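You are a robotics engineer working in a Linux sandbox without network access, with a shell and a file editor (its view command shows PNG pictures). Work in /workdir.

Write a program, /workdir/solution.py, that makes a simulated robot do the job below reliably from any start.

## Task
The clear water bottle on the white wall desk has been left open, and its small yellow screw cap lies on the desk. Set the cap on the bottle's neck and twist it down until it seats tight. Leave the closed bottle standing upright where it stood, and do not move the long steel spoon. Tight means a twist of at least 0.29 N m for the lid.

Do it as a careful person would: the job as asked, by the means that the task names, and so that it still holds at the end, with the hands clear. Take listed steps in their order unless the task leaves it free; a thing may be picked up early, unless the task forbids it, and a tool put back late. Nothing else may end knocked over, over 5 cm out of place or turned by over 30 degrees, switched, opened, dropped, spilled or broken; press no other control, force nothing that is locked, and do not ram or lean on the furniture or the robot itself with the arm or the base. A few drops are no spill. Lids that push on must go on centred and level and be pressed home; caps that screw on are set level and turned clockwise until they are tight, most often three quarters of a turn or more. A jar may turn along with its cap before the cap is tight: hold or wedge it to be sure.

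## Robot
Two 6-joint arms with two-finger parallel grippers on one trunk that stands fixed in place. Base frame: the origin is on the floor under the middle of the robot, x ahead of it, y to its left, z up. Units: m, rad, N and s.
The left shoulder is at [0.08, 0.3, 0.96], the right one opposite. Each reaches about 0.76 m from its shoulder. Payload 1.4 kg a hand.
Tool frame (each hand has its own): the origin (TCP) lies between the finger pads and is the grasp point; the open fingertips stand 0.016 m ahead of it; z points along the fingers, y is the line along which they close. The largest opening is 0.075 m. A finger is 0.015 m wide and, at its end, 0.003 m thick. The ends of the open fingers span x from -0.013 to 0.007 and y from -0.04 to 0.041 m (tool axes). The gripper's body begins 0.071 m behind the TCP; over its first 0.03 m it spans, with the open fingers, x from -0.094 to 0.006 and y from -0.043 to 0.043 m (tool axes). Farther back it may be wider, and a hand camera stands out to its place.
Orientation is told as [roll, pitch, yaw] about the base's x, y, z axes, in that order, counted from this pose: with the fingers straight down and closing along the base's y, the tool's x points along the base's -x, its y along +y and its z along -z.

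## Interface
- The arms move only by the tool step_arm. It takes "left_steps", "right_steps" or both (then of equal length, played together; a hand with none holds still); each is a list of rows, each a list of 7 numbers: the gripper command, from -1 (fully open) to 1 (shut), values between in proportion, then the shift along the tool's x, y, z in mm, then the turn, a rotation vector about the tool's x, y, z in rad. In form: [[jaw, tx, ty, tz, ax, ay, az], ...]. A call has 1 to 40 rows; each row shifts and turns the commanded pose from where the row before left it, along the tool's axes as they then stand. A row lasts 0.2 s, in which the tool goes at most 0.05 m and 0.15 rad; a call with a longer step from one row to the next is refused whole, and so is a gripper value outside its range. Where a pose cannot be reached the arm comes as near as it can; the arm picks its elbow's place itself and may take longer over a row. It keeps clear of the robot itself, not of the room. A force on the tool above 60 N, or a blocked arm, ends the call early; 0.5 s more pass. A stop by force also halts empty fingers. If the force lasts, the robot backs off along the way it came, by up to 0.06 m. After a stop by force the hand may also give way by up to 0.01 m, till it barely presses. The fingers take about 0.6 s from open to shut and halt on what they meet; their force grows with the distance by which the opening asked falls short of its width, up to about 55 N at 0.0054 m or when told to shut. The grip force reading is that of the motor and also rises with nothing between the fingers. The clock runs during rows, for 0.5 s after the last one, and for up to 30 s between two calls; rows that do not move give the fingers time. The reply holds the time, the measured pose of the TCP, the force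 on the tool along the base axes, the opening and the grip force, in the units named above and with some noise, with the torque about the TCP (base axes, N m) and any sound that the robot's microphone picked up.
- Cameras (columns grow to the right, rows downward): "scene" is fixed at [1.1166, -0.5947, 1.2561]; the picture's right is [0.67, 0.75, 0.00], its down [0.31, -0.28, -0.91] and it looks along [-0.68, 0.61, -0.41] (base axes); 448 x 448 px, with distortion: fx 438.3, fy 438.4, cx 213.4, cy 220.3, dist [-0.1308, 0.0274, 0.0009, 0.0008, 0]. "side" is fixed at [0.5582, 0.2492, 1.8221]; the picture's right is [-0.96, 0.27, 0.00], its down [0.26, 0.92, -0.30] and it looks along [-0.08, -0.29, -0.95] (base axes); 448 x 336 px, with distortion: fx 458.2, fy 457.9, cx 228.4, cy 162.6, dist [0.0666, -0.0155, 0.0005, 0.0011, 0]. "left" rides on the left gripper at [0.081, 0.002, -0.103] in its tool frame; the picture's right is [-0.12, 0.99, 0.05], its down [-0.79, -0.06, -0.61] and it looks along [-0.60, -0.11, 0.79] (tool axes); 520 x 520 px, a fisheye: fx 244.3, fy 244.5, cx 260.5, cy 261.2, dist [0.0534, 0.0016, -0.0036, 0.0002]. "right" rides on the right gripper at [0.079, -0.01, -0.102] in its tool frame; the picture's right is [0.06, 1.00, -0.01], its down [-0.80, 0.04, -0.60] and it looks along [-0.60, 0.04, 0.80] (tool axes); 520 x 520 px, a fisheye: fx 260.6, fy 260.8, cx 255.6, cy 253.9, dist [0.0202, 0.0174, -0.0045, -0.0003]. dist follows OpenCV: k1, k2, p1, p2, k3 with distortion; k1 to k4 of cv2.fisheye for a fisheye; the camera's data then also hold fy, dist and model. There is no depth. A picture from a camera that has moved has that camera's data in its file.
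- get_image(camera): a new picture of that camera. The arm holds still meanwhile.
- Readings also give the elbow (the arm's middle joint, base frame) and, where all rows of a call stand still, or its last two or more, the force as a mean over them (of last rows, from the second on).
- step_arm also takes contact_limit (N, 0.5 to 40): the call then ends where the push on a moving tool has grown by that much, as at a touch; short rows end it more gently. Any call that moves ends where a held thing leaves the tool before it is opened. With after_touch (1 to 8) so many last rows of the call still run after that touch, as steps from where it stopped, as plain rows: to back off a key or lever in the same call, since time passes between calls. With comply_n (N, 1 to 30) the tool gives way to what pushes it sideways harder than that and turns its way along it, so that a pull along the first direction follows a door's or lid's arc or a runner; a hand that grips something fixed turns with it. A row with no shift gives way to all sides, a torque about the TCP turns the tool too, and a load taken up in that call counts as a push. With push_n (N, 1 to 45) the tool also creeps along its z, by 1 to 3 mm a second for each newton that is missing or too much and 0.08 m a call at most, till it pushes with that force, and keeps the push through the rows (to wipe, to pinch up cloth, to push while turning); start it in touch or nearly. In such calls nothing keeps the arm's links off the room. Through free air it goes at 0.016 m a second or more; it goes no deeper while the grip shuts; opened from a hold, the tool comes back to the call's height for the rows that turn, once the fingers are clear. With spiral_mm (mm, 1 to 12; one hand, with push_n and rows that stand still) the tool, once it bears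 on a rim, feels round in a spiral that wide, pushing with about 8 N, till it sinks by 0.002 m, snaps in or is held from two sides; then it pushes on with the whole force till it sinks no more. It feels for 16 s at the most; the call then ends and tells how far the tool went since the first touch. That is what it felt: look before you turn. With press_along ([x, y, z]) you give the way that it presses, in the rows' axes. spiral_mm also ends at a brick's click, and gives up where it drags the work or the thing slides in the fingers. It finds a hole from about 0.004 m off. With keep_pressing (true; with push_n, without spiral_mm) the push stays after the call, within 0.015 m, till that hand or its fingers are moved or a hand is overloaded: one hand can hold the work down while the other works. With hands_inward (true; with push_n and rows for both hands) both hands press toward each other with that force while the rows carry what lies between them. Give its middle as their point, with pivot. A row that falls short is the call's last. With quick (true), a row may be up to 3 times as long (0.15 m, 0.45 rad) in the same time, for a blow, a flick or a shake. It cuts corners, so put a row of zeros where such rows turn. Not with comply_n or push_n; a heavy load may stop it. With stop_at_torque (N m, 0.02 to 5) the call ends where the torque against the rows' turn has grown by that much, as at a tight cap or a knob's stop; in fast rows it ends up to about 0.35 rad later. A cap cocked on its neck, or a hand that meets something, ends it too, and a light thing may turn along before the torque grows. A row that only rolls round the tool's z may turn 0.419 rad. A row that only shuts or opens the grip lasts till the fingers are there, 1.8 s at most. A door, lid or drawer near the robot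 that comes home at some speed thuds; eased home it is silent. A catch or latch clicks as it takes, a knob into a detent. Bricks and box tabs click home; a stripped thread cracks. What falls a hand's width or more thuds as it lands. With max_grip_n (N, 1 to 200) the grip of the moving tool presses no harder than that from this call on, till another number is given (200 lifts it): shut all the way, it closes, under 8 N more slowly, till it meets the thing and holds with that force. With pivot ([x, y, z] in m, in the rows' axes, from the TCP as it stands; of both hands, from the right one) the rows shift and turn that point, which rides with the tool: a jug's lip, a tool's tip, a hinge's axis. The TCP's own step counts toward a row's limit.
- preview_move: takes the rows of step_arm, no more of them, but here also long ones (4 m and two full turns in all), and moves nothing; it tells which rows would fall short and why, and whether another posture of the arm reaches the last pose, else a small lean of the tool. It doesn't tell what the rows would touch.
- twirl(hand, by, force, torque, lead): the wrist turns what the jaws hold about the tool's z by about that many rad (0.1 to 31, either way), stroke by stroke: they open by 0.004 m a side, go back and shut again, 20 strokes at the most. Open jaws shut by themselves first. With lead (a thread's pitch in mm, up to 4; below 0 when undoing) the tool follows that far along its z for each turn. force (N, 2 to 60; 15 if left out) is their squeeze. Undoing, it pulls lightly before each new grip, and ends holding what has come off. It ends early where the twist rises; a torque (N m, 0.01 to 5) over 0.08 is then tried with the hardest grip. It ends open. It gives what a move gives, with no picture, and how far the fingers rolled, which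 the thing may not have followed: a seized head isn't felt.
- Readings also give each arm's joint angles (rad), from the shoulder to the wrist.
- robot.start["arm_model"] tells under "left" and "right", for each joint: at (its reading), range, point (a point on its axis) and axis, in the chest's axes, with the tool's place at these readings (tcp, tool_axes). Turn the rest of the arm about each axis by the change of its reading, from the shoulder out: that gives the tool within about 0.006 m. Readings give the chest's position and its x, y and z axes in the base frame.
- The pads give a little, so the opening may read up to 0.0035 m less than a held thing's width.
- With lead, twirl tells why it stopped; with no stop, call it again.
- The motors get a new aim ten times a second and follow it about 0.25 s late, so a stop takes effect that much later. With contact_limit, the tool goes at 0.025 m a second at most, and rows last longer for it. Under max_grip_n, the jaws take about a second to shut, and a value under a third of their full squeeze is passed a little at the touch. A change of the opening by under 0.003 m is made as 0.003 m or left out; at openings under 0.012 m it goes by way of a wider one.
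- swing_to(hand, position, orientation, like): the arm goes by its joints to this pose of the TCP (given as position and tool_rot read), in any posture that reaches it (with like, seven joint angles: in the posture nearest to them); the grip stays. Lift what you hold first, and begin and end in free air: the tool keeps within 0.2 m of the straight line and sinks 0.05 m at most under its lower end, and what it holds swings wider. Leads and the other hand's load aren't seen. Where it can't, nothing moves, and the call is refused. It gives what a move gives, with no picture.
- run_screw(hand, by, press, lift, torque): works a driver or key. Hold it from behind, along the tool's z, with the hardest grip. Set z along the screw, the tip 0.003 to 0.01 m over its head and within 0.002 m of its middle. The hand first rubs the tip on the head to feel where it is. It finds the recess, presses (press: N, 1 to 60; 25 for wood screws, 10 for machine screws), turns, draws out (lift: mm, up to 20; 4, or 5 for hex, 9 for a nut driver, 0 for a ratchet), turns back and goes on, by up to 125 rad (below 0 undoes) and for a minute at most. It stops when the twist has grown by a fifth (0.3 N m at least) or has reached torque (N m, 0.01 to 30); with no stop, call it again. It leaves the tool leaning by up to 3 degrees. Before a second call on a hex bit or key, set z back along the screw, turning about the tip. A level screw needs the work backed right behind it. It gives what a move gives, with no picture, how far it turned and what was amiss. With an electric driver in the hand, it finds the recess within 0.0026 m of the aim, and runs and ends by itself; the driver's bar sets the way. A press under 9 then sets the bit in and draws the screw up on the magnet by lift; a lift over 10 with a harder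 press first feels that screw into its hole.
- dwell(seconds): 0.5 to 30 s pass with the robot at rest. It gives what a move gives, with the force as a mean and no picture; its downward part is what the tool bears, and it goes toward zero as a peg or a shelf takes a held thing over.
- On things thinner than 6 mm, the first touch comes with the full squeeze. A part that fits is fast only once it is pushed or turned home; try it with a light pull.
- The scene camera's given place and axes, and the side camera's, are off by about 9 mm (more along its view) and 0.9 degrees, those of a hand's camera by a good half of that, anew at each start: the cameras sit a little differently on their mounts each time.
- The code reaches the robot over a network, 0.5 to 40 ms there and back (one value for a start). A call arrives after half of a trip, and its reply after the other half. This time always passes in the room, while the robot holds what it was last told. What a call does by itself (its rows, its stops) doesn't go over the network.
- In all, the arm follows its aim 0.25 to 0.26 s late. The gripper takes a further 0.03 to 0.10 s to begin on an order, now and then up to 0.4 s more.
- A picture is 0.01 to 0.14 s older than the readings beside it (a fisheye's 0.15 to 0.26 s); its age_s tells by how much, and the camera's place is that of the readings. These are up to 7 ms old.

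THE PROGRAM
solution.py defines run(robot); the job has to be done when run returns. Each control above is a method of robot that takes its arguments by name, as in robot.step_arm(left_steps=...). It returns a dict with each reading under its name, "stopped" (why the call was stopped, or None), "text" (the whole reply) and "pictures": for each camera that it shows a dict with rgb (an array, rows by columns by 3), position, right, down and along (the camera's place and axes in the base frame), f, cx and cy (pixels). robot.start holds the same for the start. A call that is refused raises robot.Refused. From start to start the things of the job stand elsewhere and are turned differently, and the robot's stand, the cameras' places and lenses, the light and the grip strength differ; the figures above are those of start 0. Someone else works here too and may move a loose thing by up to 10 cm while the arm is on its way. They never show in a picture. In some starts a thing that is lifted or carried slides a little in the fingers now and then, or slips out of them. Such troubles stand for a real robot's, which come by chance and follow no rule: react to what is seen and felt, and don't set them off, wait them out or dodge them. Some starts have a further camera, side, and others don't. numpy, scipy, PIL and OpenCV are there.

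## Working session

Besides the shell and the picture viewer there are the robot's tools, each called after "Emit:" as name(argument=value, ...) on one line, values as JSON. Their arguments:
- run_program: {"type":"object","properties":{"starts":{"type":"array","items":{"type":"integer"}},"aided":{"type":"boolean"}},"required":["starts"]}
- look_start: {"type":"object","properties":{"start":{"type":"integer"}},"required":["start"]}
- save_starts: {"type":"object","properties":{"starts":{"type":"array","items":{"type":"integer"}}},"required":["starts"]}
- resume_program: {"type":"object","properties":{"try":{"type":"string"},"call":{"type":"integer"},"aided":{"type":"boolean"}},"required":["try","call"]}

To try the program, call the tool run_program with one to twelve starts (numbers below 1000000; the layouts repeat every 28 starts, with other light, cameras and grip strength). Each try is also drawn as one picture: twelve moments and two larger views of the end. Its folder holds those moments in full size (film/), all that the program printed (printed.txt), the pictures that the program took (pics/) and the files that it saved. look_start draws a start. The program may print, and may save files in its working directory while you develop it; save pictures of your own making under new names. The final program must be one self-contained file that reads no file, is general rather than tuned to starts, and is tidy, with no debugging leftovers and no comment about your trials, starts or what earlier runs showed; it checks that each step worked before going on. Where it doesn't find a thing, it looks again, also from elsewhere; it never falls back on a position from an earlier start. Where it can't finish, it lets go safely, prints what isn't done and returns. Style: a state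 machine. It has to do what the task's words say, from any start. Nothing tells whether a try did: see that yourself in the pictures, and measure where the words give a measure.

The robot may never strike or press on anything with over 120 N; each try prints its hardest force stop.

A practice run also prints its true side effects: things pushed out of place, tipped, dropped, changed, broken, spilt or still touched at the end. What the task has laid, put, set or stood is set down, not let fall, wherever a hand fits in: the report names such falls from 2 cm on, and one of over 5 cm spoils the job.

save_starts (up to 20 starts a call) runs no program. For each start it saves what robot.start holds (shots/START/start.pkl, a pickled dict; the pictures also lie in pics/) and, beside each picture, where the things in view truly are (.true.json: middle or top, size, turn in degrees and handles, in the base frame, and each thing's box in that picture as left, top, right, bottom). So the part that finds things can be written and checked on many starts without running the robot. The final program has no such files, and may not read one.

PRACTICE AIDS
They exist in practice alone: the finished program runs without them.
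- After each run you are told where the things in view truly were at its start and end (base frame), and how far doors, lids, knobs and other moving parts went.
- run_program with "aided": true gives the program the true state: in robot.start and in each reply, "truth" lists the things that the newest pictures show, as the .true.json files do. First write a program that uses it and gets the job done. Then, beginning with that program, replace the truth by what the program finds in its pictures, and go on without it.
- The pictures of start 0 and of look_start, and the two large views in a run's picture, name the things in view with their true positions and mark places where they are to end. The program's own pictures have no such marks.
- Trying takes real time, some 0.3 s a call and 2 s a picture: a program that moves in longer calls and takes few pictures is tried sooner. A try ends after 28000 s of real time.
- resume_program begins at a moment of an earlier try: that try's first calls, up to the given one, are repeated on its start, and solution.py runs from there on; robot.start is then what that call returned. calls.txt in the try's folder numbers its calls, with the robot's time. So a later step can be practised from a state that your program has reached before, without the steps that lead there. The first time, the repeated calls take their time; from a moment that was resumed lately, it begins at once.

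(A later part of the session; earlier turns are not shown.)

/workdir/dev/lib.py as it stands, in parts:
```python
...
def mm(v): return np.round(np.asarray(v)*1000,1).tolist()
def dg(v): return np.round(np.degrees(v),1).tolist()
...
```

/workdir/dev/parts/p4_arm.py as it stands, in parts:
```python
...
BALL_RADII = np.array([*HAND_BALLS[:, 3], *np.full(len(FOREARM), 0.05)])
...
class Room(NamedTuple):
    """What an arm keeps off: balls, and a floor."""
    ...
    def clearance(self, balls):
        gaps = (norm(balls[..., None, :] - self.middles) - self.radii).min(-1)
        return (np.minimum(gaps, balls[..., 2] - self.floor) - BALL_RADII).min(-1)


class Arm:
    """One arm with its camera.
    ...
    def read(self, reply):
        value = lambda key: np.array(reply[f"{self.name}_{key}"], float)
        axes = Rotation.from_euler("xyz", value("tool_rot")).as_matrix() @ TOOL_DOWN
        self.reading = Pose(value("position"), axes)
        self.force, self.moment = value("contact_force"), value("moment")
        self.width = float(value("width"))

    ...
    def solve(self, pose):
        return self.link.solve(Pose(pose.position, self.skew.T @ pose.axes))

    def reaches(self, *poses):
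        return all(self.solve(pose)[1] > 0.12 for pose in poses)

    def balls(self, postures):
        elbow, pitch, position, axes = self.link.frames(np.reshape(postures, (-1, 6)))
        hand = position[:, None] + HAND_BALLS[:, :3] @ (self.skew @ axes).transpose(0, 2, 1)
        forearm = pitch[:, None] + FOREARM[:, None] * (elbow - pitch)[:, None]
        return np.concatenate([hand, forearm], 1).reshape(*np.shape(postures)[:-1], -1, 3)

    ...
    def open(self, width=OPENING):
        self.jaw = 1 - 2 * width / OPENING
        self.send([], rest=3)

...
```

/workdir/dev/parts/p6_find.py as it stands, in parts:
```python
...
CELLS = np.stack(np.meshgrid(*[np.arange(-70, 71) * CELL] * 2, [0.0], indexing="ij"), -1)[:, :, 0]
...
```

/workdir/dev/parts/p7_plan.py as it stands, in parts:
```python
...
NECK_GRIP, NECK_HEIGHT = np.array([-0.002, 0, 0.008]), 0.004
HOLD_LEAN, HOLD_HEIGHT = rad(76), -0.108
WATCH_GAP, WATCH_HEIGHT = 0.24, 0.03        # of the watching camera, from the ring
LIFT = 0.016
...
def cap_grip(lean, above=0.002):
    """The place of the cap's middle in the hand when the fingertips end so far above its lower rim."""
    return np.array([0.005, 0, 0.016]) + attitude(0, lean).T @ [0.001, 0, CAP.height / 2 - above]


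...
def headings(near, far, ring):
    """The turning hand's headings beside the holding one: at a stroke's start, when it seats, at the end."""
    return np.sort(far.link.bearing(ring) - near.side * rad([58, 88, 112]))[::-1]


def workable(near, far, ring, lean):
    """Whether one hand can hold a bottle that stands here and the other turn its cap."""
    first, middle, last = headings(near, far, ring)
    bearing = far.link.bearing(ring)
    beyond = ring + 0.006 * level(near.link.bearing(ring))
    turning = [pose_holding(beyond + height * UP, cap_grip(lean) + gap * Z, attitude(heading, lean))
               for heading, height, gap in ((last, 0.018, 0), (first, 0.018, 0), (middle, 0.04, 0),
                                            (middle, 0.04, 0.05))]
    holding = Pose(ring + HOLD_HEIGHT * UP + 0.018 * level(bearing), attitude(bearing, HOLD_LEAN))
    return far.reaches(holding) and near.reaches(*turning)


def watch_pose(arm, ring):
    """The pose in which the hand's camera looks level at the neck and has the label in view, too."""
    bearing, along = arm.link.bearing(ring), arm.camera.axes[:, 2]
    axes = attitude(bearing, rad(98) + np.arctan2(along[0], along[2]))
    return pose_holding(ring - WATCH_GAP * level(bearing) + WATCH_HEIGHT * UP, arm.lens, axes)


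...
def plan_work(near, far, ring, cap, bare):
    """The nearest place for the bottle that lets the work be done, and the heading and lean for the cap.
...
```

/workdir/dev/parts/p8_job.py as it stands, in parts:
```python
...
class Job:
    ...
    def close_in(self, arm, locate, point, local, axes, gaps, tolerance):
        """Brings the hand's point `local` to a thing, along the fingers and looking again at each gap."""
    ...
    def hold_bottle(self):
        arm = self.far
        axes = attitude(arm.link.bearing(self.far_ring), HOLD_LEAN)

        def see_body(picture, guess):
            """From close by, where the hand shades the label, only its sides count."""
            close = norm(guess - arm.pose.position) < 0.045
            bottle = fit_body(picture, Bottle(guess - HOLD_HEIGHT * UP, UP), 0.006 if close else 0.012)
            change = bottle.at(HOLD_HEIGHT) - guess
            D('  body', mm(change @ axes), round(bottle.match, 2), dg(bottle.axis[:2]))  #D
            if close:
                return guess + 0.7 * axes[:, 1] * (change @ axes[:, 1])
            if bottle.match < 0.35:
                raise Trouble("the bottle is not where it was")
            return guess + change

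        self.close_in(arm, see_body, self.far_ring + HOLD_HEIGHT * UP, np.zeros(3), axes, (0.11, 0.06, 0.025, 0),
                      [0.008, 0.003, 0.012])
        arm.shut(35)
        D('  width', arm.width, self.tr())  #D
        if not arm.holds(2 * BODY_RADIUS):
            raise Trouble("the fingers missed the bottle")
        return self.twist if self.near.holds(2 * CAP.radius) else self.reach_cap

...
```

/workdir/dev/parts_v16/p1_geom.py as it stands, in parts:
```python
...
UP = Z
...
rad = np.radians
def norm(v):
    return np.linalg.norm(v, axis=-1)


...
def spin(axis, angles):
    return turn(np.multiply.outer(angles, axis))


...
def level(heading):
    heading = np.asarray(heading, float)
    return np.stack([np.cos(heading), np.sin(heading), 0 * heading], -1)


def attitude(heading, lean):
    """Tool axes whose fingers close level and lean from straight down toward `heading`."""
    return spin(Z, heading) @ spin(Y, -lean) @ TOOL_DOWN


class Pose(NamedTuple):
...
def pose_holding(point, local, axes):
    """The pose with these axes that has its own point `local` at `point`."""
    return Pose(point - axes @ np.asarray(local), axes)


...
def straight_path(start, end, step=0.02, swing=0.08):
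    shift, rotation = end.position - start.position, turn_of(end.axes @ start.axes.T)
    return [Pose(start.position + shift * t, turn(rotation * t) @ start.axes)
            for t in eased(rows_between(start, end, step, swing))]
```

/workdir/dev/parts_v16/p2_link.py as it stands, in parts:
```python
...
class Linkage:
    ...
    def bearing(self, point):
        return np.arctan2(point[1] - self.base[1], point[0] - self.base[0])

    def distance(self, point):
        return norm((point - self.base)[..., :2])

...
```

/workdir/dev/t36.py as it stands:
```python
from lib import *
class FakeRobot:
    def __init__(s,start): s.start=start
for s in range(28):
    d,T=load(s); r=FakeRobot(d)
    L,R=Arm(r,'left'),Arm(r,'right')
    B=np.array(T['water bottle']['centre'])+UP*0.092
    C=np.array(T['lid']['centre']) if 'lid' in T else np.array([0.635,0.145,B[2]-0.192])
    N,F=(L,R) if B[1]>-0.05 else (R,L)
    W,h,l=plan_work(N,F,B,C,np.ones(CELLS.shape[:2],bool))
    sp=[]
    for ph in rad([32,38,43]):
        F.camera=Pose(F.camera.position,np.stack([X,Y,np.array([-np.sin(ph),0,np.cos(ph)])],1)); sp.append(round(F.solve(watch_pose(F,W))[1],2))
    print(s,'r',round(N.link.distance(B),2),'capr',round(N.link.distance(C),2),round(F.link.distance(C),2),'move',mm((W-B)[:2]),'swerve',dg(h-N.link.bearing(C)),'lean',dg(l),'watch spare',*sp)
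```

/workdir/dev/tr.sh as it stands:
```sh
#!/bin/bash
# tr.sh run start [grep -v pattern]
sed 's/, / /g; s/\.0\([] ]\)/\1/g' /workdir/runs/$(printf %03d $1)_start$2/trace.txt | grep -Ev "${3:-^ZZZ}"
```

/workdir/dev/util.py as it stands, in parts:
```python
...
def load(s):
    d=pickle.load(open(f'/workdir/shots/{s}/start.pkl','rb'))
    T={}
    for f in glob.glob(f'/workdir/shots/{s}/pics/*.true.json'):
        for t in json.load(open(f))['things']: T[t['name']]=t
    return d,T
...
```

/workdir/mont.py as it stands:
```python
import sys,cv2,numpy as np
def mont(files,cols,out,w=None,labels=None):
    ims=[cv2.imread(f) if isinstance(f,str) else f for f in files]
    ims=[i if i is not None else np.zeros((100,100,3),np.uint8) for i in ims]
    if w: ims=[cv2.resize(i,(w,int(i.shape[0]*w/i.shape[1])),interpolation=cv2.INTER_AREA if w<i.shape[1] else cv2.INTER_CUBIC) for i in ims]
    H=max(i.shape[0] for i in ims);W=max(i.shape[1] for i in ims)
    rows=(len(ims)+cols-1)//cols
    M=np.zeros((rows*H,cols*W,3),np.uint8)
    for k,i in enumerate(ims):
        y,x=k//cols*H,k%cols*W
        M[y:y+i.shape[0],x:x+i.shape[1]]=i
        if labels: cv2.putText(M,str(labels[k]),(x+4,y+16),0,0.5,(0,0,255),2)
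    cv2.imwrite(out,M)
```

```bash
cd /workdir && dev/tr.sh 20 161 'nudge|shares|in hand' | cut -c1-170 | head -150; cd dev && python t36.py
```

```text
rise
survey
 sight left 0 [407.7 36.7 939.3] 0.64 False [155.5 -31.5 -191.6]
 sight right 0 [414.1 44.4 966.2] 0.73 False [156.4 -43 -191.1]
 sight left 1 [408.7 31.1 946.7] 0.64 False [157.4 -36.8 -192.1]
 sight left 2 [402.6 37.2 925] 0.56 False [158 -34.7 -193.2]
study
  bottle [-0.6 -2.7 -0.8] 0.6 [-1.3 0.9] False T: b[404 36 847] t0 y-26 | lid[158 -36 -192.5] t0 y-50.0
plan
 plan [405.5 30.3 943.9] ([563.9 -5.8 751.6] -36.0) [0 0 0] 34.0
pick_cap
  cap [-2.9 -1.3 -2.2] 0.93 [-2.3 -0.8]
  cap [-0.1 -2.7 0.8] 0.95 [-2.4 0.1]
  cap [0 -1 -0] 0.93 [-2 0.5]
  cap [-0.4 0 0.9] 0.96 [-0.8 -0.7]
  miss [1 -1.2 -0.4]
  width 0.0308
  held [-0.8 -0.4 -0.3] T: b[404 36 847] t0 y-26 | lid[135 7 -123.5] t1 y-50.0
bring_cap
  ring [-0.2 -1 0.5] 0.99
  bottle [-10.1 18.2 14.8] 0.64 [0.2 -4.4] False T: b[404 36 847] t0 y-26 | lid[-22 21 80.5] t2 y-26.0
  gauge [0.8 -0.1 36.5] T: b[404 36 847] t0 y-26 | lid[0 0 36.5] t2 y-26.0
seat_cap
  gauge [0.8 -0.2 36.5] T: b[404 36 847] t0 y-26 | lid[0 0 36.5] t2 y-26.0
  gauge [0 0.1 22.5] T: b[404 36 847] t0 y-26 | lid[-1 1 22.5] t0 y-26.0
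  gauge [-0.1 -0.4 12.9] T: b[403 36 847] t1 y-26 | lid[1 0 13.5] t1 y-25.0
hold_bottle
  body [-4.1 1.6 -3.1] 0.79 [0.9 -0.8]
  body [-1.5 -0.6 2] 0.71 [1.2 -1]
  body [-0.2 1.8 -1.2] 0.51 [0.3 -0.3]
  body [-0.5 -0.4 -2.7] 0.56 [0 0]
  miss [1.5 0.5 -0]
  width 0.0595 T: b[403 36 847] t1 y-27 | lid[1 0 13.5] t1 y-25.0
TROUBLE injected T: b[403 36 847] t1 y-27 | lid[1 0 13.5] t1 y-25.0
recover
survey
 sight left 0 [398.5 51.3 940.3] 0.63 True None
 sight right 0 [407.7 15.1 950] 0.73 True None
 sight left 1 [400.7 36.8 948.5] 0.62 True None
 sight left 2 [389.9 65.6 931.7] 0.55 True None
study
  bottle [-1 -1.3 1.2] 0.59 [-0.9 1.3] True T: b[402 37 847] t0 y-27 | lid[0 0 13.5] t0 y-25.0
plan
 plan [397.8 38 947.8] None [0 0 0] 38.0
resume
  bottle [-7.8 3.8 7.7] 0.7 [-1.3 -1.4] False T: b[402 37 847] t0 y-27 | lid[0 0 13.5] t0 y-25.0
hold_bottle
TROUBLE the right arm cannot reach [ 0.31 -0.04  0.87] T: b[402 37 847] t0 y-27 | lid[0 0 13.5] t0 y-25.0
recover
survey
 sight left 0 [398.1 48.1 937.6] 0.66 True None
 sight right 0 [402.9 18.2 944.7] 0.74 True None
 sight left 1 [397.9 38.5 948.6] 0.62 True None
 sight left 2 [391.6 64.6 929] 0.59 True None
study
  bottle [0.3 -1 -1.4] 0.61 [-0.2 -0.5] True T: b[402 37 847] t0 y-27 | lid[0 0 13.5] t0 y-25.0
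plan
 plan [397.8 36.5 947.4] None [0 0 0] 38.0
resume
  bottle [-12.8 0.6 6.1] 0.68 [-1.7 -1.7] True T: b[402 37 847] t0 y-27 | lid[0 0 13.5] t0 y-25.0
hold_bottle
TROUBLE the right arm cannot reach [ 0.31 -0.04  0.87] T: b[402 37 847] t0 y-27 | lid[0 0 13.5] t0 y-25.0
recover
survey
 sight left 0 [395.2 58.1 939.3] 0.57 True None
 sight right 0 [400 7.6 930.7] 0.72 True None
 sight left 1 [398.4 39.2 946.1] 0.59 True None
 sight left 2 [388.3 68.1 928.6] 0.54 True None
study
  bottle [-0.7 -2.5 1.3] 0.6 [-0.1 0.1] True T: b[402 37 847] t0 y-27 | lid[0 0 13.5] t0 y-25.0
plan
 plan [397.6 36.8 947.3] None [10 30 0] 38.0
shift_bottle
carry [10 30 0] 32.0
  ring [-2.2 1 3.2] 0.78
  ring [0.4 1 0.4] 0.73
  ring [-0 0 0.6] 0.64
  ring [0.2 -0.2 -0.2] 0.58
TROUBLE the bottle is not where it was T: b[402 37 847] t0 y-27 | lid[0 0 13.5] t0 y-25.0
recover
survey
 sight left 0 [397.7 49 936.1] 0.68 True None
 sight right 0 [395.8 12.6 934.2] 0.72 True None
 sight left 1 [397.6 37.4 946.7] 0.65 True None
 sight left 2 [388.6 62.8 926.1] 0.56 True None
study
  bottle [-0 -1.1 0.5] 0.63 [0.2 -0.1] True T: b[402 37 847] t0 y-27 | lid[0 0 13.5] t0 y-25.0
plan
 plan [397.9 36 947.4] None [-10 30 0] 38.0
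shift_bottle
carry [-10 30 0] 32.0
  ring [-2.6 1.8 3.1] 0.75
  ring [0.7 1.4 1] 0.7
  ring [-0 -0.2 -0.3] 0.67
  ring [-0.3 0.2 0.3] 0.58
TROUBLE the bottle is not where it was T: b[402 37 847] t0 y-27 | lid[0 0 13.5] t0 y-25.0
recover
survey
 sight left 0 [397.6 52 941.1] 0.62 True None
 sight right 0 [398.2 14 935.1] 0.74 True None
 sight left 1 [398.7 37.4 947.2] 0.6 True None
 sight left 2 [391.4 64.6 932.3] 0.55 True None
study
  bottle [-0.5 -1.4 0.4] 0.64 [0 0] True T: b[402 37 847] t0 y-27 | lid[0 0 13.5] t0 y-25.0
plan
 plan [398.2 36 947.6] None [10 30 0] 38.0
shift_bottle
carry [10 30 0] 32.0
  ring [-2.9 1.7 3.1] 0.78
  ring [0.9 1.3 0.8] 0.68
  ring [-0.4 0.1 -0.1] 0.66
  ring [-1.1 -1.7 -0.2] 0.53
TROUBLE the bottle is not where it was T: b[402 37 847] t0 y-27 | lid[0 0 13.5] t0 y-25.0
recover
survey
 sight left 0 [396.2 52.9 935.5] 0.66 True None
 sight right 0 [399.6 7.1 930.3] 0.72 True None
 sight left 1 [398.4 39.2 946.3] 0.61 True None
 sight left 2 [388.8 62.1 924.8] 0.57 True None
study
  bottle [-1 -2.4 2] 0.64 [-0.2 0.2] True T: b[402 37 847] t0 y-27 | lid[0 0 13.5] t0 y-25.0
plan
 plan [396.9 37.3 947.8] None [10 30 0] 38.0
shift_bottle
carry [10 30 0] 32.0
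  ring [-1.9 0.5 2.6] 0.79
  ring [1 1.1 0.7] 0.71
  ring [0.7 -0.7 -0.3] 0.7
  ring [-0 -0.5 -0.2] 0.6
  miss [-0.4 -0.7 0.2]
  width 0.0306
  ring [0.3 0.5 0.3] 0.63
  short -12.8 3.4 [9.3 -7 29.2] [-2.3 -2.8 0.1] T: b[403 36 847] t1 y-27 | lid[8 -5 42.5] t3 y-25.0
  short -12.4 1.7 [5.7 -4.5 28.7] [-1.7 -2 0.3] T: b[403 36 847] t1 y-27 | lid[5 -3 42.5] t3 y-25.0
  short -7.5 -0.1 [0.8 -0.3 23.6] [-0.8 -0.6 0.3] T: b[403 36 847] t1 y-27 | lid[0 1 37.5] t1 y-25.0
  ring [10.6 -9.8 -3.9] 0.67
  lifted T: b[403 36 847] t1 y-27 | lid[-4 4 31.5] t1 y-25.0
  short 7.1 -1.2 [-1.9 2.3 8.5] [0.8 1.3 0.2] T: b[403 36 847] t1 y-27 | lid[2 37 23.5] t1 y-26.0
  short 4.9 -0 [-1.4 1.9 10.9] [0.4 0.6 -0.1] T: b[403 36 847] t1 y-27 | lid[3 37 25.5] t1 y-26.0
  ring [23.7 -20.4 -9.7] 0.71
  lifted T: b[403 36 847] t1 y-27 | lid[3 37 25.5] t1 y-26.0
  down [-2.3 2.4 -5.2] [ 3.5 -2.6  1.5] T: b[403 36 847] t1 y-27 | lid[-10 48 13.5] t1 y-27.0
study
  bottle [-3 -36.1 -3.9] 0.63 [1.1 -1.6] False T: b[402 37 847] t0 y-27 | lid[-1 61 -192.5] t0 y-79.0
plan
 plan [403.9 30.5 943.9] ([401.9 91.1 751.9] -24.0) [40 0 0] 48.0
shift_bottle
carry [40 0 0] 32.0
  ring [-1.1 -0.5 1.3] 0.99
  ring [1.9 -0.2 -1] 0.96
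0 r 0.46 capr 0.66 0.67 move [0.0, 0.0] swerve 0.0 lean 42.0 watch spare 1.29 1.4 1.36
1 r 0.68 capr 0.64 0.66 move [-130.0, 70.0] swerve 36.0 lean 48.0 watch spare 1.45 1.44 1.31
2 r 0.47 capr 0.59 0.71 move [0.0, 0.0] swerve 0.0 lean 30.0 watch spare 1.38 1.24 1.11
3 r 0.5 capr 0.58 0.67 move [0.0, 0.0] swerve 48.0 lean 45.0 watch spare 1.48 1.36 1.25
4 r 0.42 capr 0.6 0.73 move [10.0, -30.0] swerve 0.0 lean 38.0 watch spare 1.39 1.25 1.13
5 r 0.45 capr 0.54 0.68 move [0.0, 40.0] swerve 48.0 lean 42.0 watch spare 1.38 1.23 1.1
6 r 0.52 capr 0.59 0.67 move [-30.0, -40.0] swerve -48.0 lean 48.0 watch spare 0.72 0.81 0.88
7 r 0.56 capr 0.63 0.67 move [-40.0, 90.0] swerve 36.0 lean 42.0 watch spare 1.44 1.42 1.29
8 r 0.53 capr 0.58 0.71 move [-80.0, 10.0] swerve 12.0 lean 26.0 watch spare 1.42 1.29 1.16
9 r 0.62 capr 0.58 0.61 move [-70.0, 60.0] swerve 48.0 lean 48.0 watch spare 1.41 1.46 1.33
10 r 0.59 capr 0.64 0.7 move [-70.0, 20.0] swerve 36.0 lean 48.0 watch spare 1.45 1.32 1.2
11 r 0.4 capr 0.59 0.7 move [0.0, 0.0] swerve 0.0 lean 38.0 watch spare 1.45 1.44 1.31
12 r 0.45 capr 0.62 0.7 move [-10.0, 30.0] swerve 48.0 lean 48.0 watch spare 1.16 1.27 1.36
13 r 0.57 capr 0.53 0.61 move [-30.0, 50.0] swerve 48.0 lean 45.0 watch spare 1.47 1.4 1.28
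14 r 0.56 capr 0.61 0.67 move [-40.0, -20.0] swerve 48.0 lean 45.0 watch spare 1.31 1.16 1.02
15 r 0.47 capr 0.58 0.58 move [10.0, 30.0] swerve 48.0 lean 42.0 watch spare 1.09 1.19 1.27
16 r 0.5 capr 0.58 0.66 move [0.0, 40.0] swerve 48.0 lean 38.0 watch spare 1.41 1.27 1.15
17 r 0.42 capr 0.54 0.64 move [0.0, 0.0] swerve 0.0 lean 38.0 watch spare 1.38 1.24 1.11
18 r 0.47 capr 0.6 0.65 move [-10.0, 30.0] swerve 48.0 lean 38.0 watch spare 1.2 1.31 1.38
19 r 0.53 capr 0.61 0.61 move [-80.0, -30.0] swerve -48.0 lean 48.0 watch spare 0.54 0.61 0.67
20 r 0.51 capr 0.6 0.65 move [-20.0, -30.0] swerve 0.0 lean 38.0 watch spare 1.34 1.2 1.06
21 r 0.43 capr 0.58 0.58 move [0.0, 0.0] swerve -36.0 lean 34.0 watch spare 0.58 0.66 0.72
22 r 0.47 capr 0.54 0.68 move [0.0, 0.0] swerve 48.0 lean 42.0 watch spare 1.35 1.2 1.05
23 r 0.7 capr 0.65 0.71 move [-170.0, 80.0] swerve 36.0 lean 48.0 watch spare 1.41 1.27 1.14
24 r 0.46 capr 0.43 0.78 move [0.0, 0.0] swerve 0.0 lean 38.0 watch spare 1.07 1.16 1.24
25 r 0.52 capr 0.63 0.72 move [-30.0, 30.0] swerve 36.0 lean 42.0 watch spare 1.43 1.29 1.16
26 r 0.56 capr 0.53 0.67 move [-110.0, 60.0] swerve 48.0 lean 38.0 watch spare 1.3 1.14 0.99
27 r 0.44 capr 0.54 0.61 move [-30.0, 60.0] swerve 48.0 lean 26.0 watch spare 1.05 1.15 1.23
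```

```bash
cd /workdir/dev && cp -r parts parts_v17 && cat lib.py && cat > t41.py <<'E'
from lib import *
class FakeRobot:
    def __init__(s,start): s.start=start
for s in range(28):
    d,T=load(s); r=FakeRobot(d)
    L,R=Arm(r,'left'),Arm(r,'right')
    B=np.array(T['water bottle']['centre'])+UP*0.092
    C=np.array(T['lid']['centre']) if 'lid' in T else np.array([0.635,0.145,B[2]-0.192])
    N,F=(L,R) if B[1]>-0.05 else (R,L)
    W,h,l=plan_work(N,F,B,C,np.ones(CELLS.shape[:2],bool))
    out=[]
    for dz,dr in ((0,0),(0.03,-0.015)):
        V=W+dz*UP+dr*level(F.link.bearing(W))
        axes=attitude(F.link.bearing(V),HOLD_LEAN)
        out+=[round(F.solve(pose_holding(V+HOLD_HEIGHT*UP,g*Z,axes))[1],2) for g in (0.11,0.085,0.06,0.025,0)]+['|']
    print(s,'far r',round(F.link.distance(W),3),*out)
E
python t41.py
```

```text
from util import *
import glob
for _f in sorted(glob.glob('/workdir/dev/parts/p*.py')): exec(compile(open(_f).read(),_f,'exec'))
def draw(P,pts,im,k,col=(0,0,255)):
    for u in P.project(pts).reshape(-1,3-1): cv2.circle(im,tuple(np.round((u+.5)*k-.5).astype(int)),1,col,-1)
def big(P,k): return cv2.resize(P.rgb[...,::-1].astype(np.uint8),None,fx=k,fy=k,interpolation=cv2.INTER_CUBIC)
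def crop(im,c,w,h,flip=True):
    im=cv2.copyMakeBorder(im,h,h,w,w,0); x,y=np.clip(np.round(c).astype(int),0,[im.shape[1]-2*w,im.shape[0]-2*h])
    o=im[y+h-h//2:y+h+h//2,x+w-w//2:x+w+w//2]
    return np.ascontiguousarray(o[::-1,::-1] if flip else o)
def toolpose(rep,h): return Pose(np.array(rep[h+'_position']),Rotation.from_euler('xyz',rep[h+'_tool_rot']).as_matrix()@TOOL_DOWN)
def calibrated(log):
    """yields tag,cam,Picture(calibrated),tool pose,reply"""
    start=log[0]; cal={}
    for tag,c,p,last,rep in pics(log):
        if c not in('left','right'): yield tag,c,Picture(p),None,rep; continue
        if c not in cal:
            P0=Picture(start['pictures'][c]); T0=toolpose(start,c); cal[c]=(P0,T0,mount_error(P0,T0,edges_of(P0)))
        P0,T0,m=cal[c]
        P=Picture(p); T=pose_holding(P.position,T0.local(P0.position),P.axes@P0.axes.T@T0.axes); P.position+=T.axes@m
        yield tag,c,P,T,rep
def true0(log,name):
    for x in log[0].get('truth',[]):
        if x['name']==name: return np.array(x['centre'])
np.set_printoptions(suppress=True,linewidth=200)
def mm(v): return np.round(np.asarray(v)*1000,1).tolist()
def dg(v): return np.round(np.degrees(v),1).tolist()
def truth0(log,name):
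    for rep in [log[0]]+[x[3] for x in log[1]]:
        for x in rep.get('truth',[]):
            if x['name']==name: return np.array(x['centre'])
def bottle_pts(b):
    a=np.linspace(0,2*np.pi,24)[:,None]; e=tipping(b.axis).T
    c=np.cos(a)*e[0]+np.sin(a)*e[1]
    return np.concatenate([b.at(h)+r*c for h,r in ((0,0.016),(WATER,0.031),(LABEL_TOP,0.032),(LABEL_FOOT,0.032),(FOOT,0.032))])
0 far r 0.668 0.59 0.64 0.69 0.78 0.85 | 0.65 0.69 0.73 0.81 0.87 |
1 far r 0.709 0.69 0.75 0.81 0.92 0.84 | 0.74 0.78 0.84 0.93 0.97 |
2 far r 0.729 0.75 0.82 0.89 0.88 0.75 | 0.79 0.84 0.9 1.0 0.89 |
3 far r 0.709 0.69 0.75 0.82 0.92 0.84 | 0.74 0.79 0.84 0.93 0.97 |
4 far r 0.726 0.75 0.81 0.88 0.89 0.76 | 0.79 0.84 0.9 1.0 0.9 |
5 far r 0.726 0.77 0.83 0.9 0.91 0.79 | 0.82 0.86 0.92 1.02 0.93 |
6 far r 0.528 0.22 0.26 0.3 0.36 0.41 | 0.32 0.38 0.39 0.43 0.47 |
7 far r 0.682 0.63 0.68 0.74 0.83 0.91 | 0.69 0.73 0.77 0.85 0.92 |
8 far r 0.722 0.75 0.8 0.87 0.92 0.8 | 0.79 0.84 0.89 0.99 0.93 |
9 far r 0.696 0.66 0.71 0.78 0.87 0.9 | 0.71 0.76 0.81 0.89 0.96 |
10 far r 0.725 0.75 0.81 0.88 0.9 0.77 | 0.79 0.84 0.9 1.0 0.91 |
11 far r 0.695 0.65 0.7 0.76 0.86 0.89 | 0.7 0.74 0.79 0.88 0.95 |
12 far r 0.642 0.51 0.55 0.6 0.69 0.75 | 0.58 0.61 0.65 0.72 0.77 |
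13 far r 0.708 0.69 0.75 0.81 0.92 0.84 | 0.74 0.79 0.84 0.93 0.97 |
14 far r 0.721 0.77 0.82 0.89 0.94 0.82 | 0.81 0.86 0.92 1.01 0.95 |
15 far r 0.629 0.48 0.52 0.57 0.65 0.71 | 0.55 0.58 0.62 0.69 0.74 |
16 far r 0.718 0.76 0.82 0.88 0.95 0.84 | 0.81 0.85 0.91 1.0 0.97 |
17 far r 0.731 0.78 0.84 0.91 0.88 0.75 | 0.82 0.87 0.93 1.01 0.9 |
18 far r 0.647 0.55 0.59 0.64 0.72 0.79 | 0.62 0.65 0.69 0.75 0.81 |
19 far r 0.47 0.07 0.1 0.14 0.2 0.25 | 0.09 0.19 0.28 0.31 0.34 |
20 far r 0.721 0.76 0.82 0.89 0.93 0.81 | 0.81 0.86 0.91 1.01 0.95 |
21 far r 0.481 0.13 0.16 0.19 0.25 0.29 | 0.14 0.23 0.33 0.35 0.38 |
22 far r 0.729 0.76 0.82 0.89 0.88 0.75 | 0.8 0.85 0.91 1.01 0.9 |
23 far r 0.714 0.72 0.78 0.85 0.95 0.84 | 0.77 0.82 0.87 0.96 0.97 |
24 far r 0.61 0.46 0.5 0.54 0.61 0.67 | 0.55 0.57 0.6 0.66 0.7 |
25 far r 0.722 0.77 0.83 0.89 0.93 0.81 | 0.81 0.86 0.92 1.01 0.95 |
26 far r 0.725 0.77 0.83 0.89 0.91 0.79 | 0.81 0.86 0.92 1.01 0.93 |
27 far r 0.596 0.44 0.48 0.52 0.59 0.64 | 0.54 0.56 0.59 0.64 0.68 |
```

```bash
cd /workdir/dev && sed -n 1,60p util.py && cat > t42.py <<'E'
from lib import *
class FakeRobot:
    def __init__(s,start): s.start=start
for s in (21,19,6):
    d,T=load(s); r=FakeRobot(d)
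    N,F=Arm(r,'left'),Arm(r,'right')
    B=np.array(T['water bottle']['centre'])+UP*0.092
    C=np.array(T['lid']['centre'])
    W,h,l=plan_work(N,F,B,C,np.ones(CELLS.shape[:2],bool))
    print(s,W,dg(F.link.bend_limits))
    for V in (W,W+[-0.015,0.005,0.016]):
      for sk in (-5,0,5):
        b=F.link.bearing(V); F.skew=spin(level(b+np.pi/2),rad(sk))
        axes=attitude(b,HOLD_LEAN); w=watch_pose(F,V)
        for g in (0.11,0.085,0.06):
            path=straight_path(w,pose_holding(V+HOLD_HEIGHT*UP,g*Z,axes),0.012)
            sol=[F.solve(p) for p in path]; i=np.argmin([x[1] for x in sol])
            print('  ',mm(V-W),sk,g,'min',round(sol[i][1],2),i,len(path),dg(sol[i][0]))
E
python t42.py
```

```text
import pickle,json,glob,os,numpy as np,cv2,sys
sys.path.insert(0,'/workdir')
from mont import mont
def load(s):
    d=pickle.load(open(f'/workdir/shots/{s}/start.pkl','rb'))
    T={}
    for f in glob.glob(f'/workdir/shots/{s}/pics/*.true.json'):
        for t in json.load(open(f))['things']: T[t['name']]=t
    return d,T
def project(p,X):
    X=np.asarray(X,float); R=np.array([p['right'],p['down'],p['along']])
    c=(X-np.array(p['position']))@R.T; k=p['dist']
    if p['model']=='fisheye':
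        r=np.hypot(c[...,0],c[...,1])+1e-12; t=np.arctan2(r,c[...,2]); t2=t*t
        td=t*(1+t2*(k[0]+t2*(k[1]+t2*(k[2]+t2*k[3]))))
        x,y=c[...,0]*td/r,c[...,1]*td/r
    else:
        z=np.maximum(c[...,2],1e-3); a,b=c[...,0]/z,c[...,1]/z; r2=a*a+b*b
        g=1+r2*(k[0]+r2*(k[1]+r2*k[4]))
        x=a*g+2*k[2]*a*b+k[3]*(r2+2*a*a); y=b*g+k[2]*(r2+2*b*b)+2*k[3]*a*b
        x=np.where(r2>2,1e3,x)
    return np.stack([p['f']*x+p['cx'],p['fy']*y+p['cy']],-1)
def logs(run,only=None):
    out={}
    for d in glob.glob(f'/workdir/runs/{run:03d}_start*'):
        s=int(d.split('_start')[1].split('_')[0])
        if only is not None and s not in np.atleast_1d(only): continue
        if os.path.exists(d+'/log.pkl'): out[s]=pickle.load(open(d+'/log.pkl','rb'))
        elif os.path.exists(d+'/part0000.pkl'):
            parts=[pickle.load(open(f,'rb')) for f in sorted(glob.glob(d+'/part*.pkl'))]
            out[s]=(parts[0][0],[x for p in parts for x in p[1]])
    return dict(sorted(out.items()))
def pics(log):
    start,L=log; last=start
    for tag,name,kw,rep in L:
        if name=='get_image': yield tag,kw['camera'],rep['pictures'][kw['camera']],last,rep
        elif 'left_position' in rep: last=rep
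21 [0.404 0.036 0.939] [[-178.0, 28.0], [-11.7, 161.3], [-74.2, 101.8]]
   [0.0, 0.0, 0.0] -5 0.11 min 0.23 11 12 [44.3, 76.6, -148.1, 52.5, -0.0, -0.0]
   [0.0, 0.0, 0.0] -5 0.085 min 0.33 12 13 [44.3, 71.5, -142.6, 52.1, -0.0, -0.0]
   [0.0, 0.0, 0.0] -5 0.06 min 0.4 13 14 [44.3, 66.8, -136.9, 51.1, -0.0, -0.0]
   [0.0, 0.0, 0.0] 0 0.11 min 0.13 11 12 [44.3, 69.7, -150.6, 66.8, -0.0, -0.0]
   [0.0, 0.0, 0.0] 0 0.085 min 0.16 12 13 [44.3, 65.6, -144.9, 65.3, -0.0, -0.0]
   [0.0, 0.0, 0.0] 0 0.06 min 0.19 13 14 [44.3, 61.8, -139.1, 63.3, -0.0, -0.0]
   [0.0, 0.0, 0.0] 5 0.11 min -0.13 11 12 [44.3, 61.1, -152.0, 81.9, -0.0, -0.0]
   [0.0, 0.0, 0.0] 5 0.085 min -0.08 12 13 [44.3, 58.4, -146.2, 78.8, -0.0, -0.0]
   [0.0, 0.0, 0.0] 5 0.06 min -0.03 13 14 [44.3, 55.6, -140.4, 75.7, -0.0, -0.0]
   [-15.0, 5.0, 16.0] -5 0.11 min 0.21 11 12 [46.0, 83.9, -149.0, 46.1, -0.0, -0.0]
   [-15.0, 5.0, 16.0] -5 0.085 min 0.31 12 13 [46.0, 77.8, -143.8, 47.0, -0.0, -0.0]
   [-15.0, 5.0, 16.0] -5 0.06 min 0.4 13 14 [46.0, 72.5, -138.3, 46.8, -0.0, -0.0]
   [-15.0, 5.0, 16.0] 0 0.11 min 0.16 11 12 [46.0, 77.5, -152.0, 60.5, -0.0, -0.0]
   [-15.0, 5.0, 16.0] 0 0.085 min 0.24 12 13 [46.0, 72.2, -146.5, 60.3, -0.0, -0.0]
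   [-15.0, 5.0, 16.0] 0 0.06 min 0.26 13 14 [46.0, 67.6, -140.9, 59.3, -0.0, -0.0]
   [-15.0, 5.0, 16.0] 5 0.11 min -0.03 11 12 [46.0, 68.8, -154.0, 76.1, -0.0, -0.0]
   [-15.0, 5.0, 16.0] 5 0.085 min -0.0 12 13 [46.0, 65.0, -148.3, 74.3, -0.0, -0.0]
   [-15.0, 5.0, 16.0] 5 0.06 min 0.04 13 14 [46.0, 61.5, -142.6, 72.1, -0.0, -0.0]
19 [ 0.429 -0.009  0.936] [[-178.0, 28.0], [-11.8, 161.2], [-74.3, 101.7]]
   [0.0, 0.0, 0.0] -5 0.11 min 0.18 11 12 [38.2, 76.6, -150.7, 55.0, 0.0, 0.0]
   [0.0, 0.0, 0.0] -5 0.085 min 0.28 12 13 [38.2, 71.5, -145.2, 54.7, 0.0, 0.0]
   [0.0, 0.0, 0.0] -5 0.06 min 0.36 13 14 [38.2, 66.9, -139.5, 53.6, 0.0, 0.0]
   [0.0, 0.0, 0.0] 0 0.11 min 0.07 11 12 [38.2, 68.9, -153.1, 70.2, 0.0, 0.0]
   [0.0, 0.0, 0.0] 0 0.085 min 0.1 12 13 [38.2, 65.0, -147.4, 68.4, 0.0, 0.0]
   [0.0, 0.0, 0.0] 0 0.06 min 0.14 13 14 [38.2, 61.4, -141.6, 66.2, 0.0, 0.0]
   [0.0, 0.0, 0.0] 5 0.11 min -0.21 11 12 [38.2, 59.2, -154.3, 86.1, 0.0, 0.0]
   [0.0, 0.0, 0.0] 5 0.085 min -0.14 12 13 [38.2, 57.1, -148.6, 82.5, 0.0, 0.0]
   [0.0, 0.0, 0.0] 5 0.06 min -0.08 13 14 [38.2, 54.7, -142.7, 79.0, 0.0, 0.0]
   [-15.0, 5.0, 16.0] -5 0.11 min 0.16 11 12 [39.9, 84.7, -152.0, 48.2, 0.0, 0.0]
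   [-15.0, 5.0, 16.0] -5 0.085 min 0.25 12 13 [39.9, 78.5, -146.8, 49.3, 0.0, 0.0]
   [-15.0, 5.0, 16.0] -5 0.06 min 0.35 13 14 [39.9, 73.1, -141.3, 49.3, 0.0, 0.0]
   [-15.0, 5.0, 16.0] 0 0.11 min 0.11 11 12 [39.9, 77.4, -154.9, 63.5, 0.0, 0.0]
   [-15.0, 5.0, 16.0] 0 0.085 min 0.19 12 13 [39.9, 72.2, -149.4, 63.3, 0.0, 0.0]
   [-15.0, 5.0, 16.0] 0 0.06 min 0.21 13 14 [39.9, 67.6, -143.8, 62.2, 0.0, 0.0]
   [-15.0, 5.0, 16.0] 5 0.11 min -0.11 11 12 [39.9, 67.4, -156.8, 80.3, 0.0, 0.0]
   [-15.0, 5.0, 16.0] 5 0.085 min -0.07 12 13 [39.9, 64.1, -151.1, 78.0, 0.0, 0.0]
   [-15.0, 5.0, 16.0] 5 0.06 min -0.02 13 14 [39.9, 60.8, -145.4, 75.5, 0.0, 0.0]
6 [0.489 0.008 0.934] [[-178.0, 28.0], [-11.8, 161.2], [-74.2, 101.8]]
   [0.0, 0.0, 0.0] -5 0.11 min 0.42 12 13 [35.7, 69.0, -137.2, 49.2, 0.0, 0.0]
   [0.0, 0.0, 0.0] -5 0.085 min 0.46 12 13 [35.7, 64.5, -131.4, 47.9, 0.0, 0.0]
   [0.0, 0.0, 0.0] -5 0.06 min 0.49 13 14 [35.7, 60.2, -125.4, 46.2, 0.0, 0.0]
   [0.0, 0.0, 0.0] 0 0.11 min 0.22 12 13 [35.7, 64.1, -139.5, 61.5, 0.0, 0.0]
   [0.0, 0.0, 0.0] 0 0.085 min 0.26 12 13 [35.7, 60.2, -133.7, 59.5, 0.0, 0.0]
   [0.0, 0.0, 0.0] 0 0.06 min 0.3 13 14 [35.7, 56.4, -127.6, 57.2, 0.0, 0.0]
   [0.0, 0.0, 0.0] 5 0.11 min 0.0 12 13 [35.7, 58.0, -141.0, 74.0, 0.0, 0.0]
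   [0.0, 0.0, 0.0] 5 0.085 min 0.05 12 13 [35.7, 54.9, -135.0, 71.1, 0.0, 0.0]
   [0.0, 0.0, 0.0] 5 0.06 min 0.11 13 14 [35.7, 51.8, -129.0, 68.2, 0.0, 0.0]
   [-15.0, 5.0, 16.0] -5 0.11 min 0.39 12 13 [37.1, 74.9, -138.9, 45.0, 0.0, 0.0]
   [-15.0, 5.0, 16.0] -5 0.085 min 0.49 12 13 [37.1, 69.9, -133.3, 44.5, 0.0, 0.0]
   [-15.0, 5.0, 16.0] -5 0.06 min 0.54 13 14 [37.1, 65.2, -127.6, 43.4, 0.0, 0.0]
   [-15.0, 5.0, 16.0] 0 0.11 min 0.29 12 13 [37.1, 70.2, -141.7, 57.5, 0.0, 0.0]
   [-15.0, 5.0, 16.0] 0 0.085 min 0.31 12 13 [37.1, 65.7, -136.0, 56.3, 0.0, 0.0]
   [-15.0, 5.0, 16.0] 0 0.06 min 0.34 13 14 [37.1, 61.5, -130.1, 54.6, 0.0, 0.0]
   [-15.0, 5.0, 16.0] 5 0.11 min 0.07 12 13 [37.1, 64.1, -143.5, 70.4, 0.0, 0.0]
   [-15.0, 5.0, 16.0] 5 0.085 min 0.1 12 13 [37.1, 60.4, -137.7, 68.3, 0.0, 0.0]
   [-15.0, 5.0, 16.0] 5 0.06 min 0.15 13 14 [37.1, 56.8, -131.7, 65.9, 0.0, 0.0]
```

```bash
cd /workdir/dev && cat > t43.py <<'E'
from lib import *
class FakeRobot:
    def __init__(s,start): s.start=start
for s in (21,19,6,0,2,23):
    d,T=load(s); r=FakeRobot(d)
    N,F=Arm(r,'left'),Arm(r,'right')
    B=np.array(T['water bottle']['centre'])+UP*0.092
    C=np.array(T['lid']['centre']) if 'lid' in T else np.array([0.635,0.145,B[2]-0.192])
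    W,h,l=plan_work(N,F,B,C,np.ones(CELLS.shape[:2],bool))
    out=[]
    for hl in (76,72,68,64):
        fb=F.balls(F.solve(Pose(W+HOLD_HEIGHT*UP,attitude(F.link.bearing(W),rad(hl))))[0])
        room=Room(fb,BALL_RADII,0)
        out.append(mm([room.clearance(N.balls(N.solve(pose_holding(W+0.011*UP,cap_grip(l),attitude(hh,l)))[0])) for hh in headings(N,F,W)]))
    print(s,dg(l),out)
E
python t43.py
```

```text
21 34.0 [[15.4, 9.7, 13.2], [8.4, 2.4, 6.1], [1.4, -4.7, -0.9], [-5.3, -11.6, -7.7]]
19 48.0 [[13.3, 9.3, 14.3], [6.2, 2.1, 7.2], [-5.6, -5.1, 0.3], [-19.2, -12.0, -6.4]]
6 48.0 [[13.3, 9.3, 14.3], [6.2, 2.1, 7.2], [-5.6, -5.1, 0.3], [-19.2, -12.0, -6.4]]
0 42.0 [[14.3, 9.5, 13.9], [7.2, 2.3, 6.8], [0.2, -4.8, -0.2], [-13.2, -11.7, -6.9]]
2 30.0 [[15.9, 9.7, 12.7], [8.9, 2.4, 5.6], [2.0, -4.7, -1.4], [-4.7, -11.6, -8.2]]
23 48.0 [[13.3, 9.3, 14.3], [6.2, 2.1, 7.2], [-5.6, -5.1, 0.3], [-19.2, -12.0, -6.4]]
```

```bash
cd /workdir/dev && python - <<'E'
import re
p='parts/p7_plan.py'; s=open(p).read()
s=s.replace('''HOLD_LEAN, HOLD_HEIGHT = rad(76), -0.108
''','''HOLD_LEAN, HOLD_HEIGHT, HOLD_GAPS = rad(76), -0.108, (0.11, 0.06, 0.025, 0)
''')
s=s.replace('''def workable(near, far, ring, lean):''','''def hold_pose(arm, ring, lean, gap):
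    return pose_holding(ring + HOLD_HEIGHT * UP, gap * Z, attitude(arm.link.bearing(ring), lean))


def workable(near, far, ring, lean):''')
s=s.replace('''    bearing = far.link.bearing(ring)
    beyond''','''    beyond''')
s=s.replace('''    holding = Pose(ring + HOLD_HEIGHT * UP + 0.018 * level(bearing), attitude(bearing, HOLD_LEAN))
    return far.reaches(holding) and near.reaches(*turning)''','''    holding = hold_pose(far, ring, HOLD_LEAN, -0.0185), hold_pose(far, ring, HOLD_LEAN + rad(3), HOLD_GAPS[0])
    return far.reaches(*holding) and near.reaches(*turning)''')
open(p,'w').write(s)
E
python t36.py > /tmp/a.txt; cat /tmp/a.txt; grep -h -A8 '^bring_cap' ../runs/01[4-8]*/trace.txt | grep '  bottle' | sed 's/.*\] [0-9.]* \[\(.*\)\] [FT].*T:.*/\1/' | tr '\n' ';'
```

```text
0 r 0.46 capr 0.66 0.67 move [0.0, 0.0] swerve 0.0 lean 42.0 watch spare 1.29 1.4 1.36
1 r 0.68 capr 0.64 0.66 move [-130.0, 70.0] swerve 36.0 lean 48.0 watch spare 1.45 1.44 1.31
2 r 0.47 capr 0.59 0.71 move [0.0, 0.0] swerve 0.0 lean 30.0 watch spare 1.38 1.24 1.11
3 r 0.5 capr 0.58 0.67 move [0.0, 0.0] swerve 48.0 lean 45.0 watch spare 1.48 1.36 1.25
4 r 0.42 capr 0.6 0.73 move [10.0, -30.0] swerve 0.0 lean 38.0 watch spare 1.39 1.25 1.13
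5 r 0.45 capr 0.54 0.68 move [0.0, 40.0] swerve 48.0 lean 42.0 watch spare 1.38 1.23 1.1
6 r 0.52 capr 0.59 0.67 move [-10.0, -50.0] swerve -48.0 lean 48.0 watch spare 0.76 0.85 0.92
7 r 0.56 capr 0.63 0.67 move [-40.0, 90.0] swerve 36.0 lean 42.0 watch spare 1.44 1.42 1.29
8 r 0.53 capr 0.58 0.71 move [-80.0, 10.0] swerve 12.0 lean 26.0 watch spare 1.42 1.29 1.16
9 r 0.62 capr 0.58 0.61 move [-70.0, 60.0] swerve 48.0 lean 48.0 watch spare 1.41 1.46 1.33
10 r 0.59 capr 0.64 0.7 move [-70.0, 20.0] swerve 36.0 lean 48.0 watch spare 1.45 1.32 1.2
11 r 0.4 capr 0.59 0.7 move [0.0, 0.0] swerve 0.0 lean 38.0 watch spare 1.45 1.44 1.31
12 r 0.45 capr 0.62 0.7 move [-10.0, 30.0] swerve 48.0 lean 48.0 watch spare 1.16 1.27 1.36
13 r 0.57 capr 0.53 0.61 move [-30.0, 50.0] swerve 48.0 lean 45.0 watch spare 1.47 1.4 1.28
14 r 0.56 capr 0.61 0.67 move [-40.0, -20.0] swerve 48.0 lean 45.0 watch spare 1.31 1.16 1.02
15 r 0.47 capr 0.58 0.58 move [10.0, 30.0] swerve 48.0 lean 42.0 watch spare 1.09 1.19 1.27
16 r 0.5 capr 0.58 0.66 move [0.0, 40.0] swerve 48.0 lean 38.0 watch spare 1.41 1.27 1.15
17 r 0.42 capr 0.54 0.64 move [0.0, 0.0] swerve 0.0 lean 38.0 watch spare 1.38 1.24 1.11
18 r 0.47 capr 0.6 0.65 move [-10.0, 30.0] swerve 48.0 lean 38.0 watch spare 1.2 1.31 1.38
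19 r 0.53 capr 0.61 0.61 move [-20.0, 110.0] swerve 48.0 lean 42.0 watch spare 1.02 1.12 1.2
20 r 0.51 capr 0.6 0.65 move [-20.0, -30.0] swerve 0.0 lean 38.0 watch spare 1.34 1.2 1.06
21 r 0.43 capr 0.58 0.58 move [0.0, 90.0] swerve 48.0 lean 45.0 watch spare 0.8 0.88 0.95
22 r 0.47 capr 0.54 0.68 move [0.0, 0.0] swerve 48.0 lean 42.0 watch spare 1.35 1.2 1.05
23 r 0.7 capr 0.65 0.71 move [-170.0, 80.0] swerve 36.0 lean 48.0 watch spare 1.41 1.27 1.14
24 r 0.46 capr 0.43 0.78 move [0.0, 0.0] swerve 0.0 lean 38.0 watch spare 1.07 1.16 1.24
25 r 0.52 capr 0.63 0.72 move [-30.0, 30.0] swerve 36.0 lean 42.0 watch spare 1.43 1.29 1.16
26 r 0.56 capr 0.53 0.67 move [-110.0, 60.0] swerve 48.0 lean 38.0 watch spare 1.3 1.14 0.99
27 r 0.44 capr 0.54 0.61 move [-30.0, 60.0] swerve 48.0 lean 26.0 watch spare 1.05 1.15 1.23
-0.4, -1.5;0.8, -4.1;-1.0, -2.3;-0.3, -4.0;3.4, -0.5;0.9, -3.5;0.3, -2.2;-1.9, -2.7;1.7, -1.7;-3.2, -2.1;-2.8, 0.2;-1.9, -2.3;-0.1, -4.0;-0.0, -1.8;-0.1, -4.6;-1.4, 0.4;-1.4, -0.9;-2.2, -2.0;-0.8, -6.1;-2.9, 1.1;-0.3, -4.1;-2.8, -1.1;-1.4, 1.4;-0.3, -2.8;-0.6, -3.1;1.3, -3.3;0.2, 0.5;-1.4, -2.5;-1.1, -3.0;-4.2, -2.5;0.4, -4.0;
```

```bash
cd /workdir/dev && cat >> t43.py <<'E'
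    fb=F.balls(F.solve(Pose(W+HOLD_HEIGHT*UP,attitude(F.link.bearing(W),rad(70))))[0])
    for hh in headings(N,F,W):
        nb=N.balls(N.solve(pose_holding(W+0.011*UP,cap_grip(l),attitude(hh,l)))[0])
        g=norm(nb[:,None]-fb)-BALL_RADII-BALL_RADII[:,None]
        idx=np.dstack(np.unravel_index(np.argsort(g.ravel())[:3],g.shape))[0]
        print('    ',[(int(i),int(j),mm(g[i,j])) for i,j in idx])
E
python t43.py; ls ../runs/018_start105/ ../runs/018_start105/film | head -50
```

```text
21 45.0 [[13.8, 9.4, 14.1], [6.7, 2.2, 7.0], [-2.6, -4.9, 0.1], [-16.3, -11.8, -6.7]]
     [(1, 6, 3.2), (5, 8, 4.3), (3, 8, 13.2)]
     [(1, 6, -1.4), (5, 8, 17.3), (3, 8, 17.4)]
     [(1, 6, 3.5), (3, 6, 27.9), (3, 8, 33.2)]
19 42.0 [[14.3, 9.5, 13.9], [7.2, 2.3, 6.8], [0.2, -4.8, -0.2], [-13.2, -11.7, -6.9]]
     [(1, 6, 3.7), (5, 8, 7.4), (3, 8, 14.8)]
     [(1, 6, -1.3), (5, 8, 16.8), (3, 8, 17.1)]
     [(1, 6, 3.3), (3, 6, 27.5), (3, 8, 31.6)]
6 48.0 [[13.3, 9.3, 14.3], [6.2, 2.1, 7.2], [-5.6, -5.1, 0.3], [-19.2, -12.0, -6.4]]
     [(5, 8, 1.3), (1, 6, 2.7), (3, 8, 11.6)]
     [(1, 6, -1.5), (3, 8, 17.8), (5, 8, 17.9)]
     [(1, 6, 3.7), (3, 6, 28.1), (1, 4, 34.0)]
0 42.0 [[14.3, 9.5, 13.9], [7.2, 2.3, 6.8], [0.2, -4.8, -0.2], [-13.2, -11.7, -6.9]]
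     [(1, 6, 3.7), (5, 8, 7.4), (3, 8, 14.8)]
     [(1, 6, -1.3), (5, 8, 16.8), (3, 8, 17.1)]
     [(1, 6, 3.3), (3, 6, 27.5), (3, 8, 31.6)]
2 30.0 [[15.9, 9.7, 12.7], [8.9, 2.4, 5.6], [2.0, -4.7, -1.4], [-4.7, -11.6, -8.2]]
     [(1, 6, 5.4), (5, 8, 20.1), (3, 8, 22.0)]
     [(1, 6, -1.2), (5, 8, 15.8), (3, 8, 16.4)]
     [(1, 6, 2.1), (3, 8, 25.4), (3, 6, 25.5)]
23 48.0 [[13.3, 9.3, 14.3], [6.2, 2.1, 7.2], [-5.6, -5.1, 0.3], [-19.2, -12.0, -6.4]]
     [(5, 8, 1.3), (1, 6, 2.7), (3, 8, 11.6)]
     [(1, 6, -1.5), (3, 8, 17.8), (5, 8, 17.9)]
     [(1, 6, 3.7), (3, 6, 28.1), (1, 4, 34.0)]
../runs/018_start105/:
calls.txt
film
film.png
part0000.pkl
part0040.pkl
part0080.pkl
part0120.pkl
part0160.pkl
part0200.pkl
pics
printed.txt
solution.py
trace.txt

../runs/018_start105/film:
00_0s.png
01_25s.png
02_53s.png
03_64s.png
04_90s.png
05_108s.png
06_132s.png
07_156s.png
08_184s.png
09_206s.png
10_242s.png
11_275s.png
```

```bash
cd /workdir/dev && python - <<'E'
p='parts/p7_plan.py'; s=open(p).read()
s=s.replace('''HOLD_LEAN, HOLD_HEIGHT, HOLD_GAPS = rad(76), -0.108, (0.11, 0.06, 0.025, 0)
''','''HOLD_LEANS, HOLD_HEIGHT, HOLD_GAPS = rad([76, 74, 72, 70]), -0.108, (0.11, 0.06, 0.025, 0)
''')
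s=s.replace('''    holding = hold_pose(far, ring, HOLD_LEAN, -0.0185), hold_pose(far, ring, HOLD_LEAN + rad(3), HOLD_GAPS[0])
''','''    holding = hold_pose(far, ring, HOLD_LEANS[0], -0.0185), hold_pose(far, ring, HOLD_LEANS[-1], HOLD_GAPS[0])
''')
open(p,'w').write(s)
p='parts/p8_job.py'; s=open(p).read()
s=s.replace('''        axes = attitude(arm.link.bearing(self.far_ring), HOLD_LEAN)
''','''        starts = [hold_pose(arm, self.far_ring, lean, HOLD_GAPS[0]) for lean in HOLD_LEANS]
        axes = max(starts, key=lambda pose: min(arm.solve(pose)[1], 0.03)).axes
''')
s=s.replace('''        self.close_in(arm, see_body, self.far_ring + HOLD_HEIGHT * UP, np.zeros(3), axes, (0.11, 0.06, 0.025, 0),
                      [0.008, 0.003, 0.012])
''','''        body = self.far_ring + HOLD_HEIGHT * UP
        self.close_in(arm, see_body, body, np.zeros(3), axes, HOLD_GAPS, [0.008, 0.003, 0.012])
''')
open(p,'w').write(s)
E
python t36.py | diff - /tmp/a.txt
```

```text
7c7
< 6 r 0.52 capr 0.59 0.67 move [-30.0, -40.0] swerve -48.0 lean 48.0 watch spare 0.72 0.81 0.88
---
> 6 r 0.52 capr 0.59 0.67 move [-10.0, -50.0] swerve -48.0 lean 48.0 watch spare 0.76 0.85 0.92
20c20
< 19 r 0.53 capr 0.61 0.61 move [-80.0, -30.0] swerve -48.0 lean 48.0 watch spare 0.54 0.61 0.67
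---
> 19 r 0.53 capr 0.61 0.61 move [-20.0, 110.0] swerve 48.0 lean 42.0 watch spare 1.02 1.12 1.2
22c22
< 21 r 0.43 capr 0.58 0.58 move [0.0, 0.0] swerve -36.0 lean 34.0 watch spare 0.58 0.66 0.72
---
> 21 r 0.43 capr 0.58 0.58 move [0.0, 90.0] swerve 48.0 lean 45.0 watch spare 0.8 0.88 0.95
```

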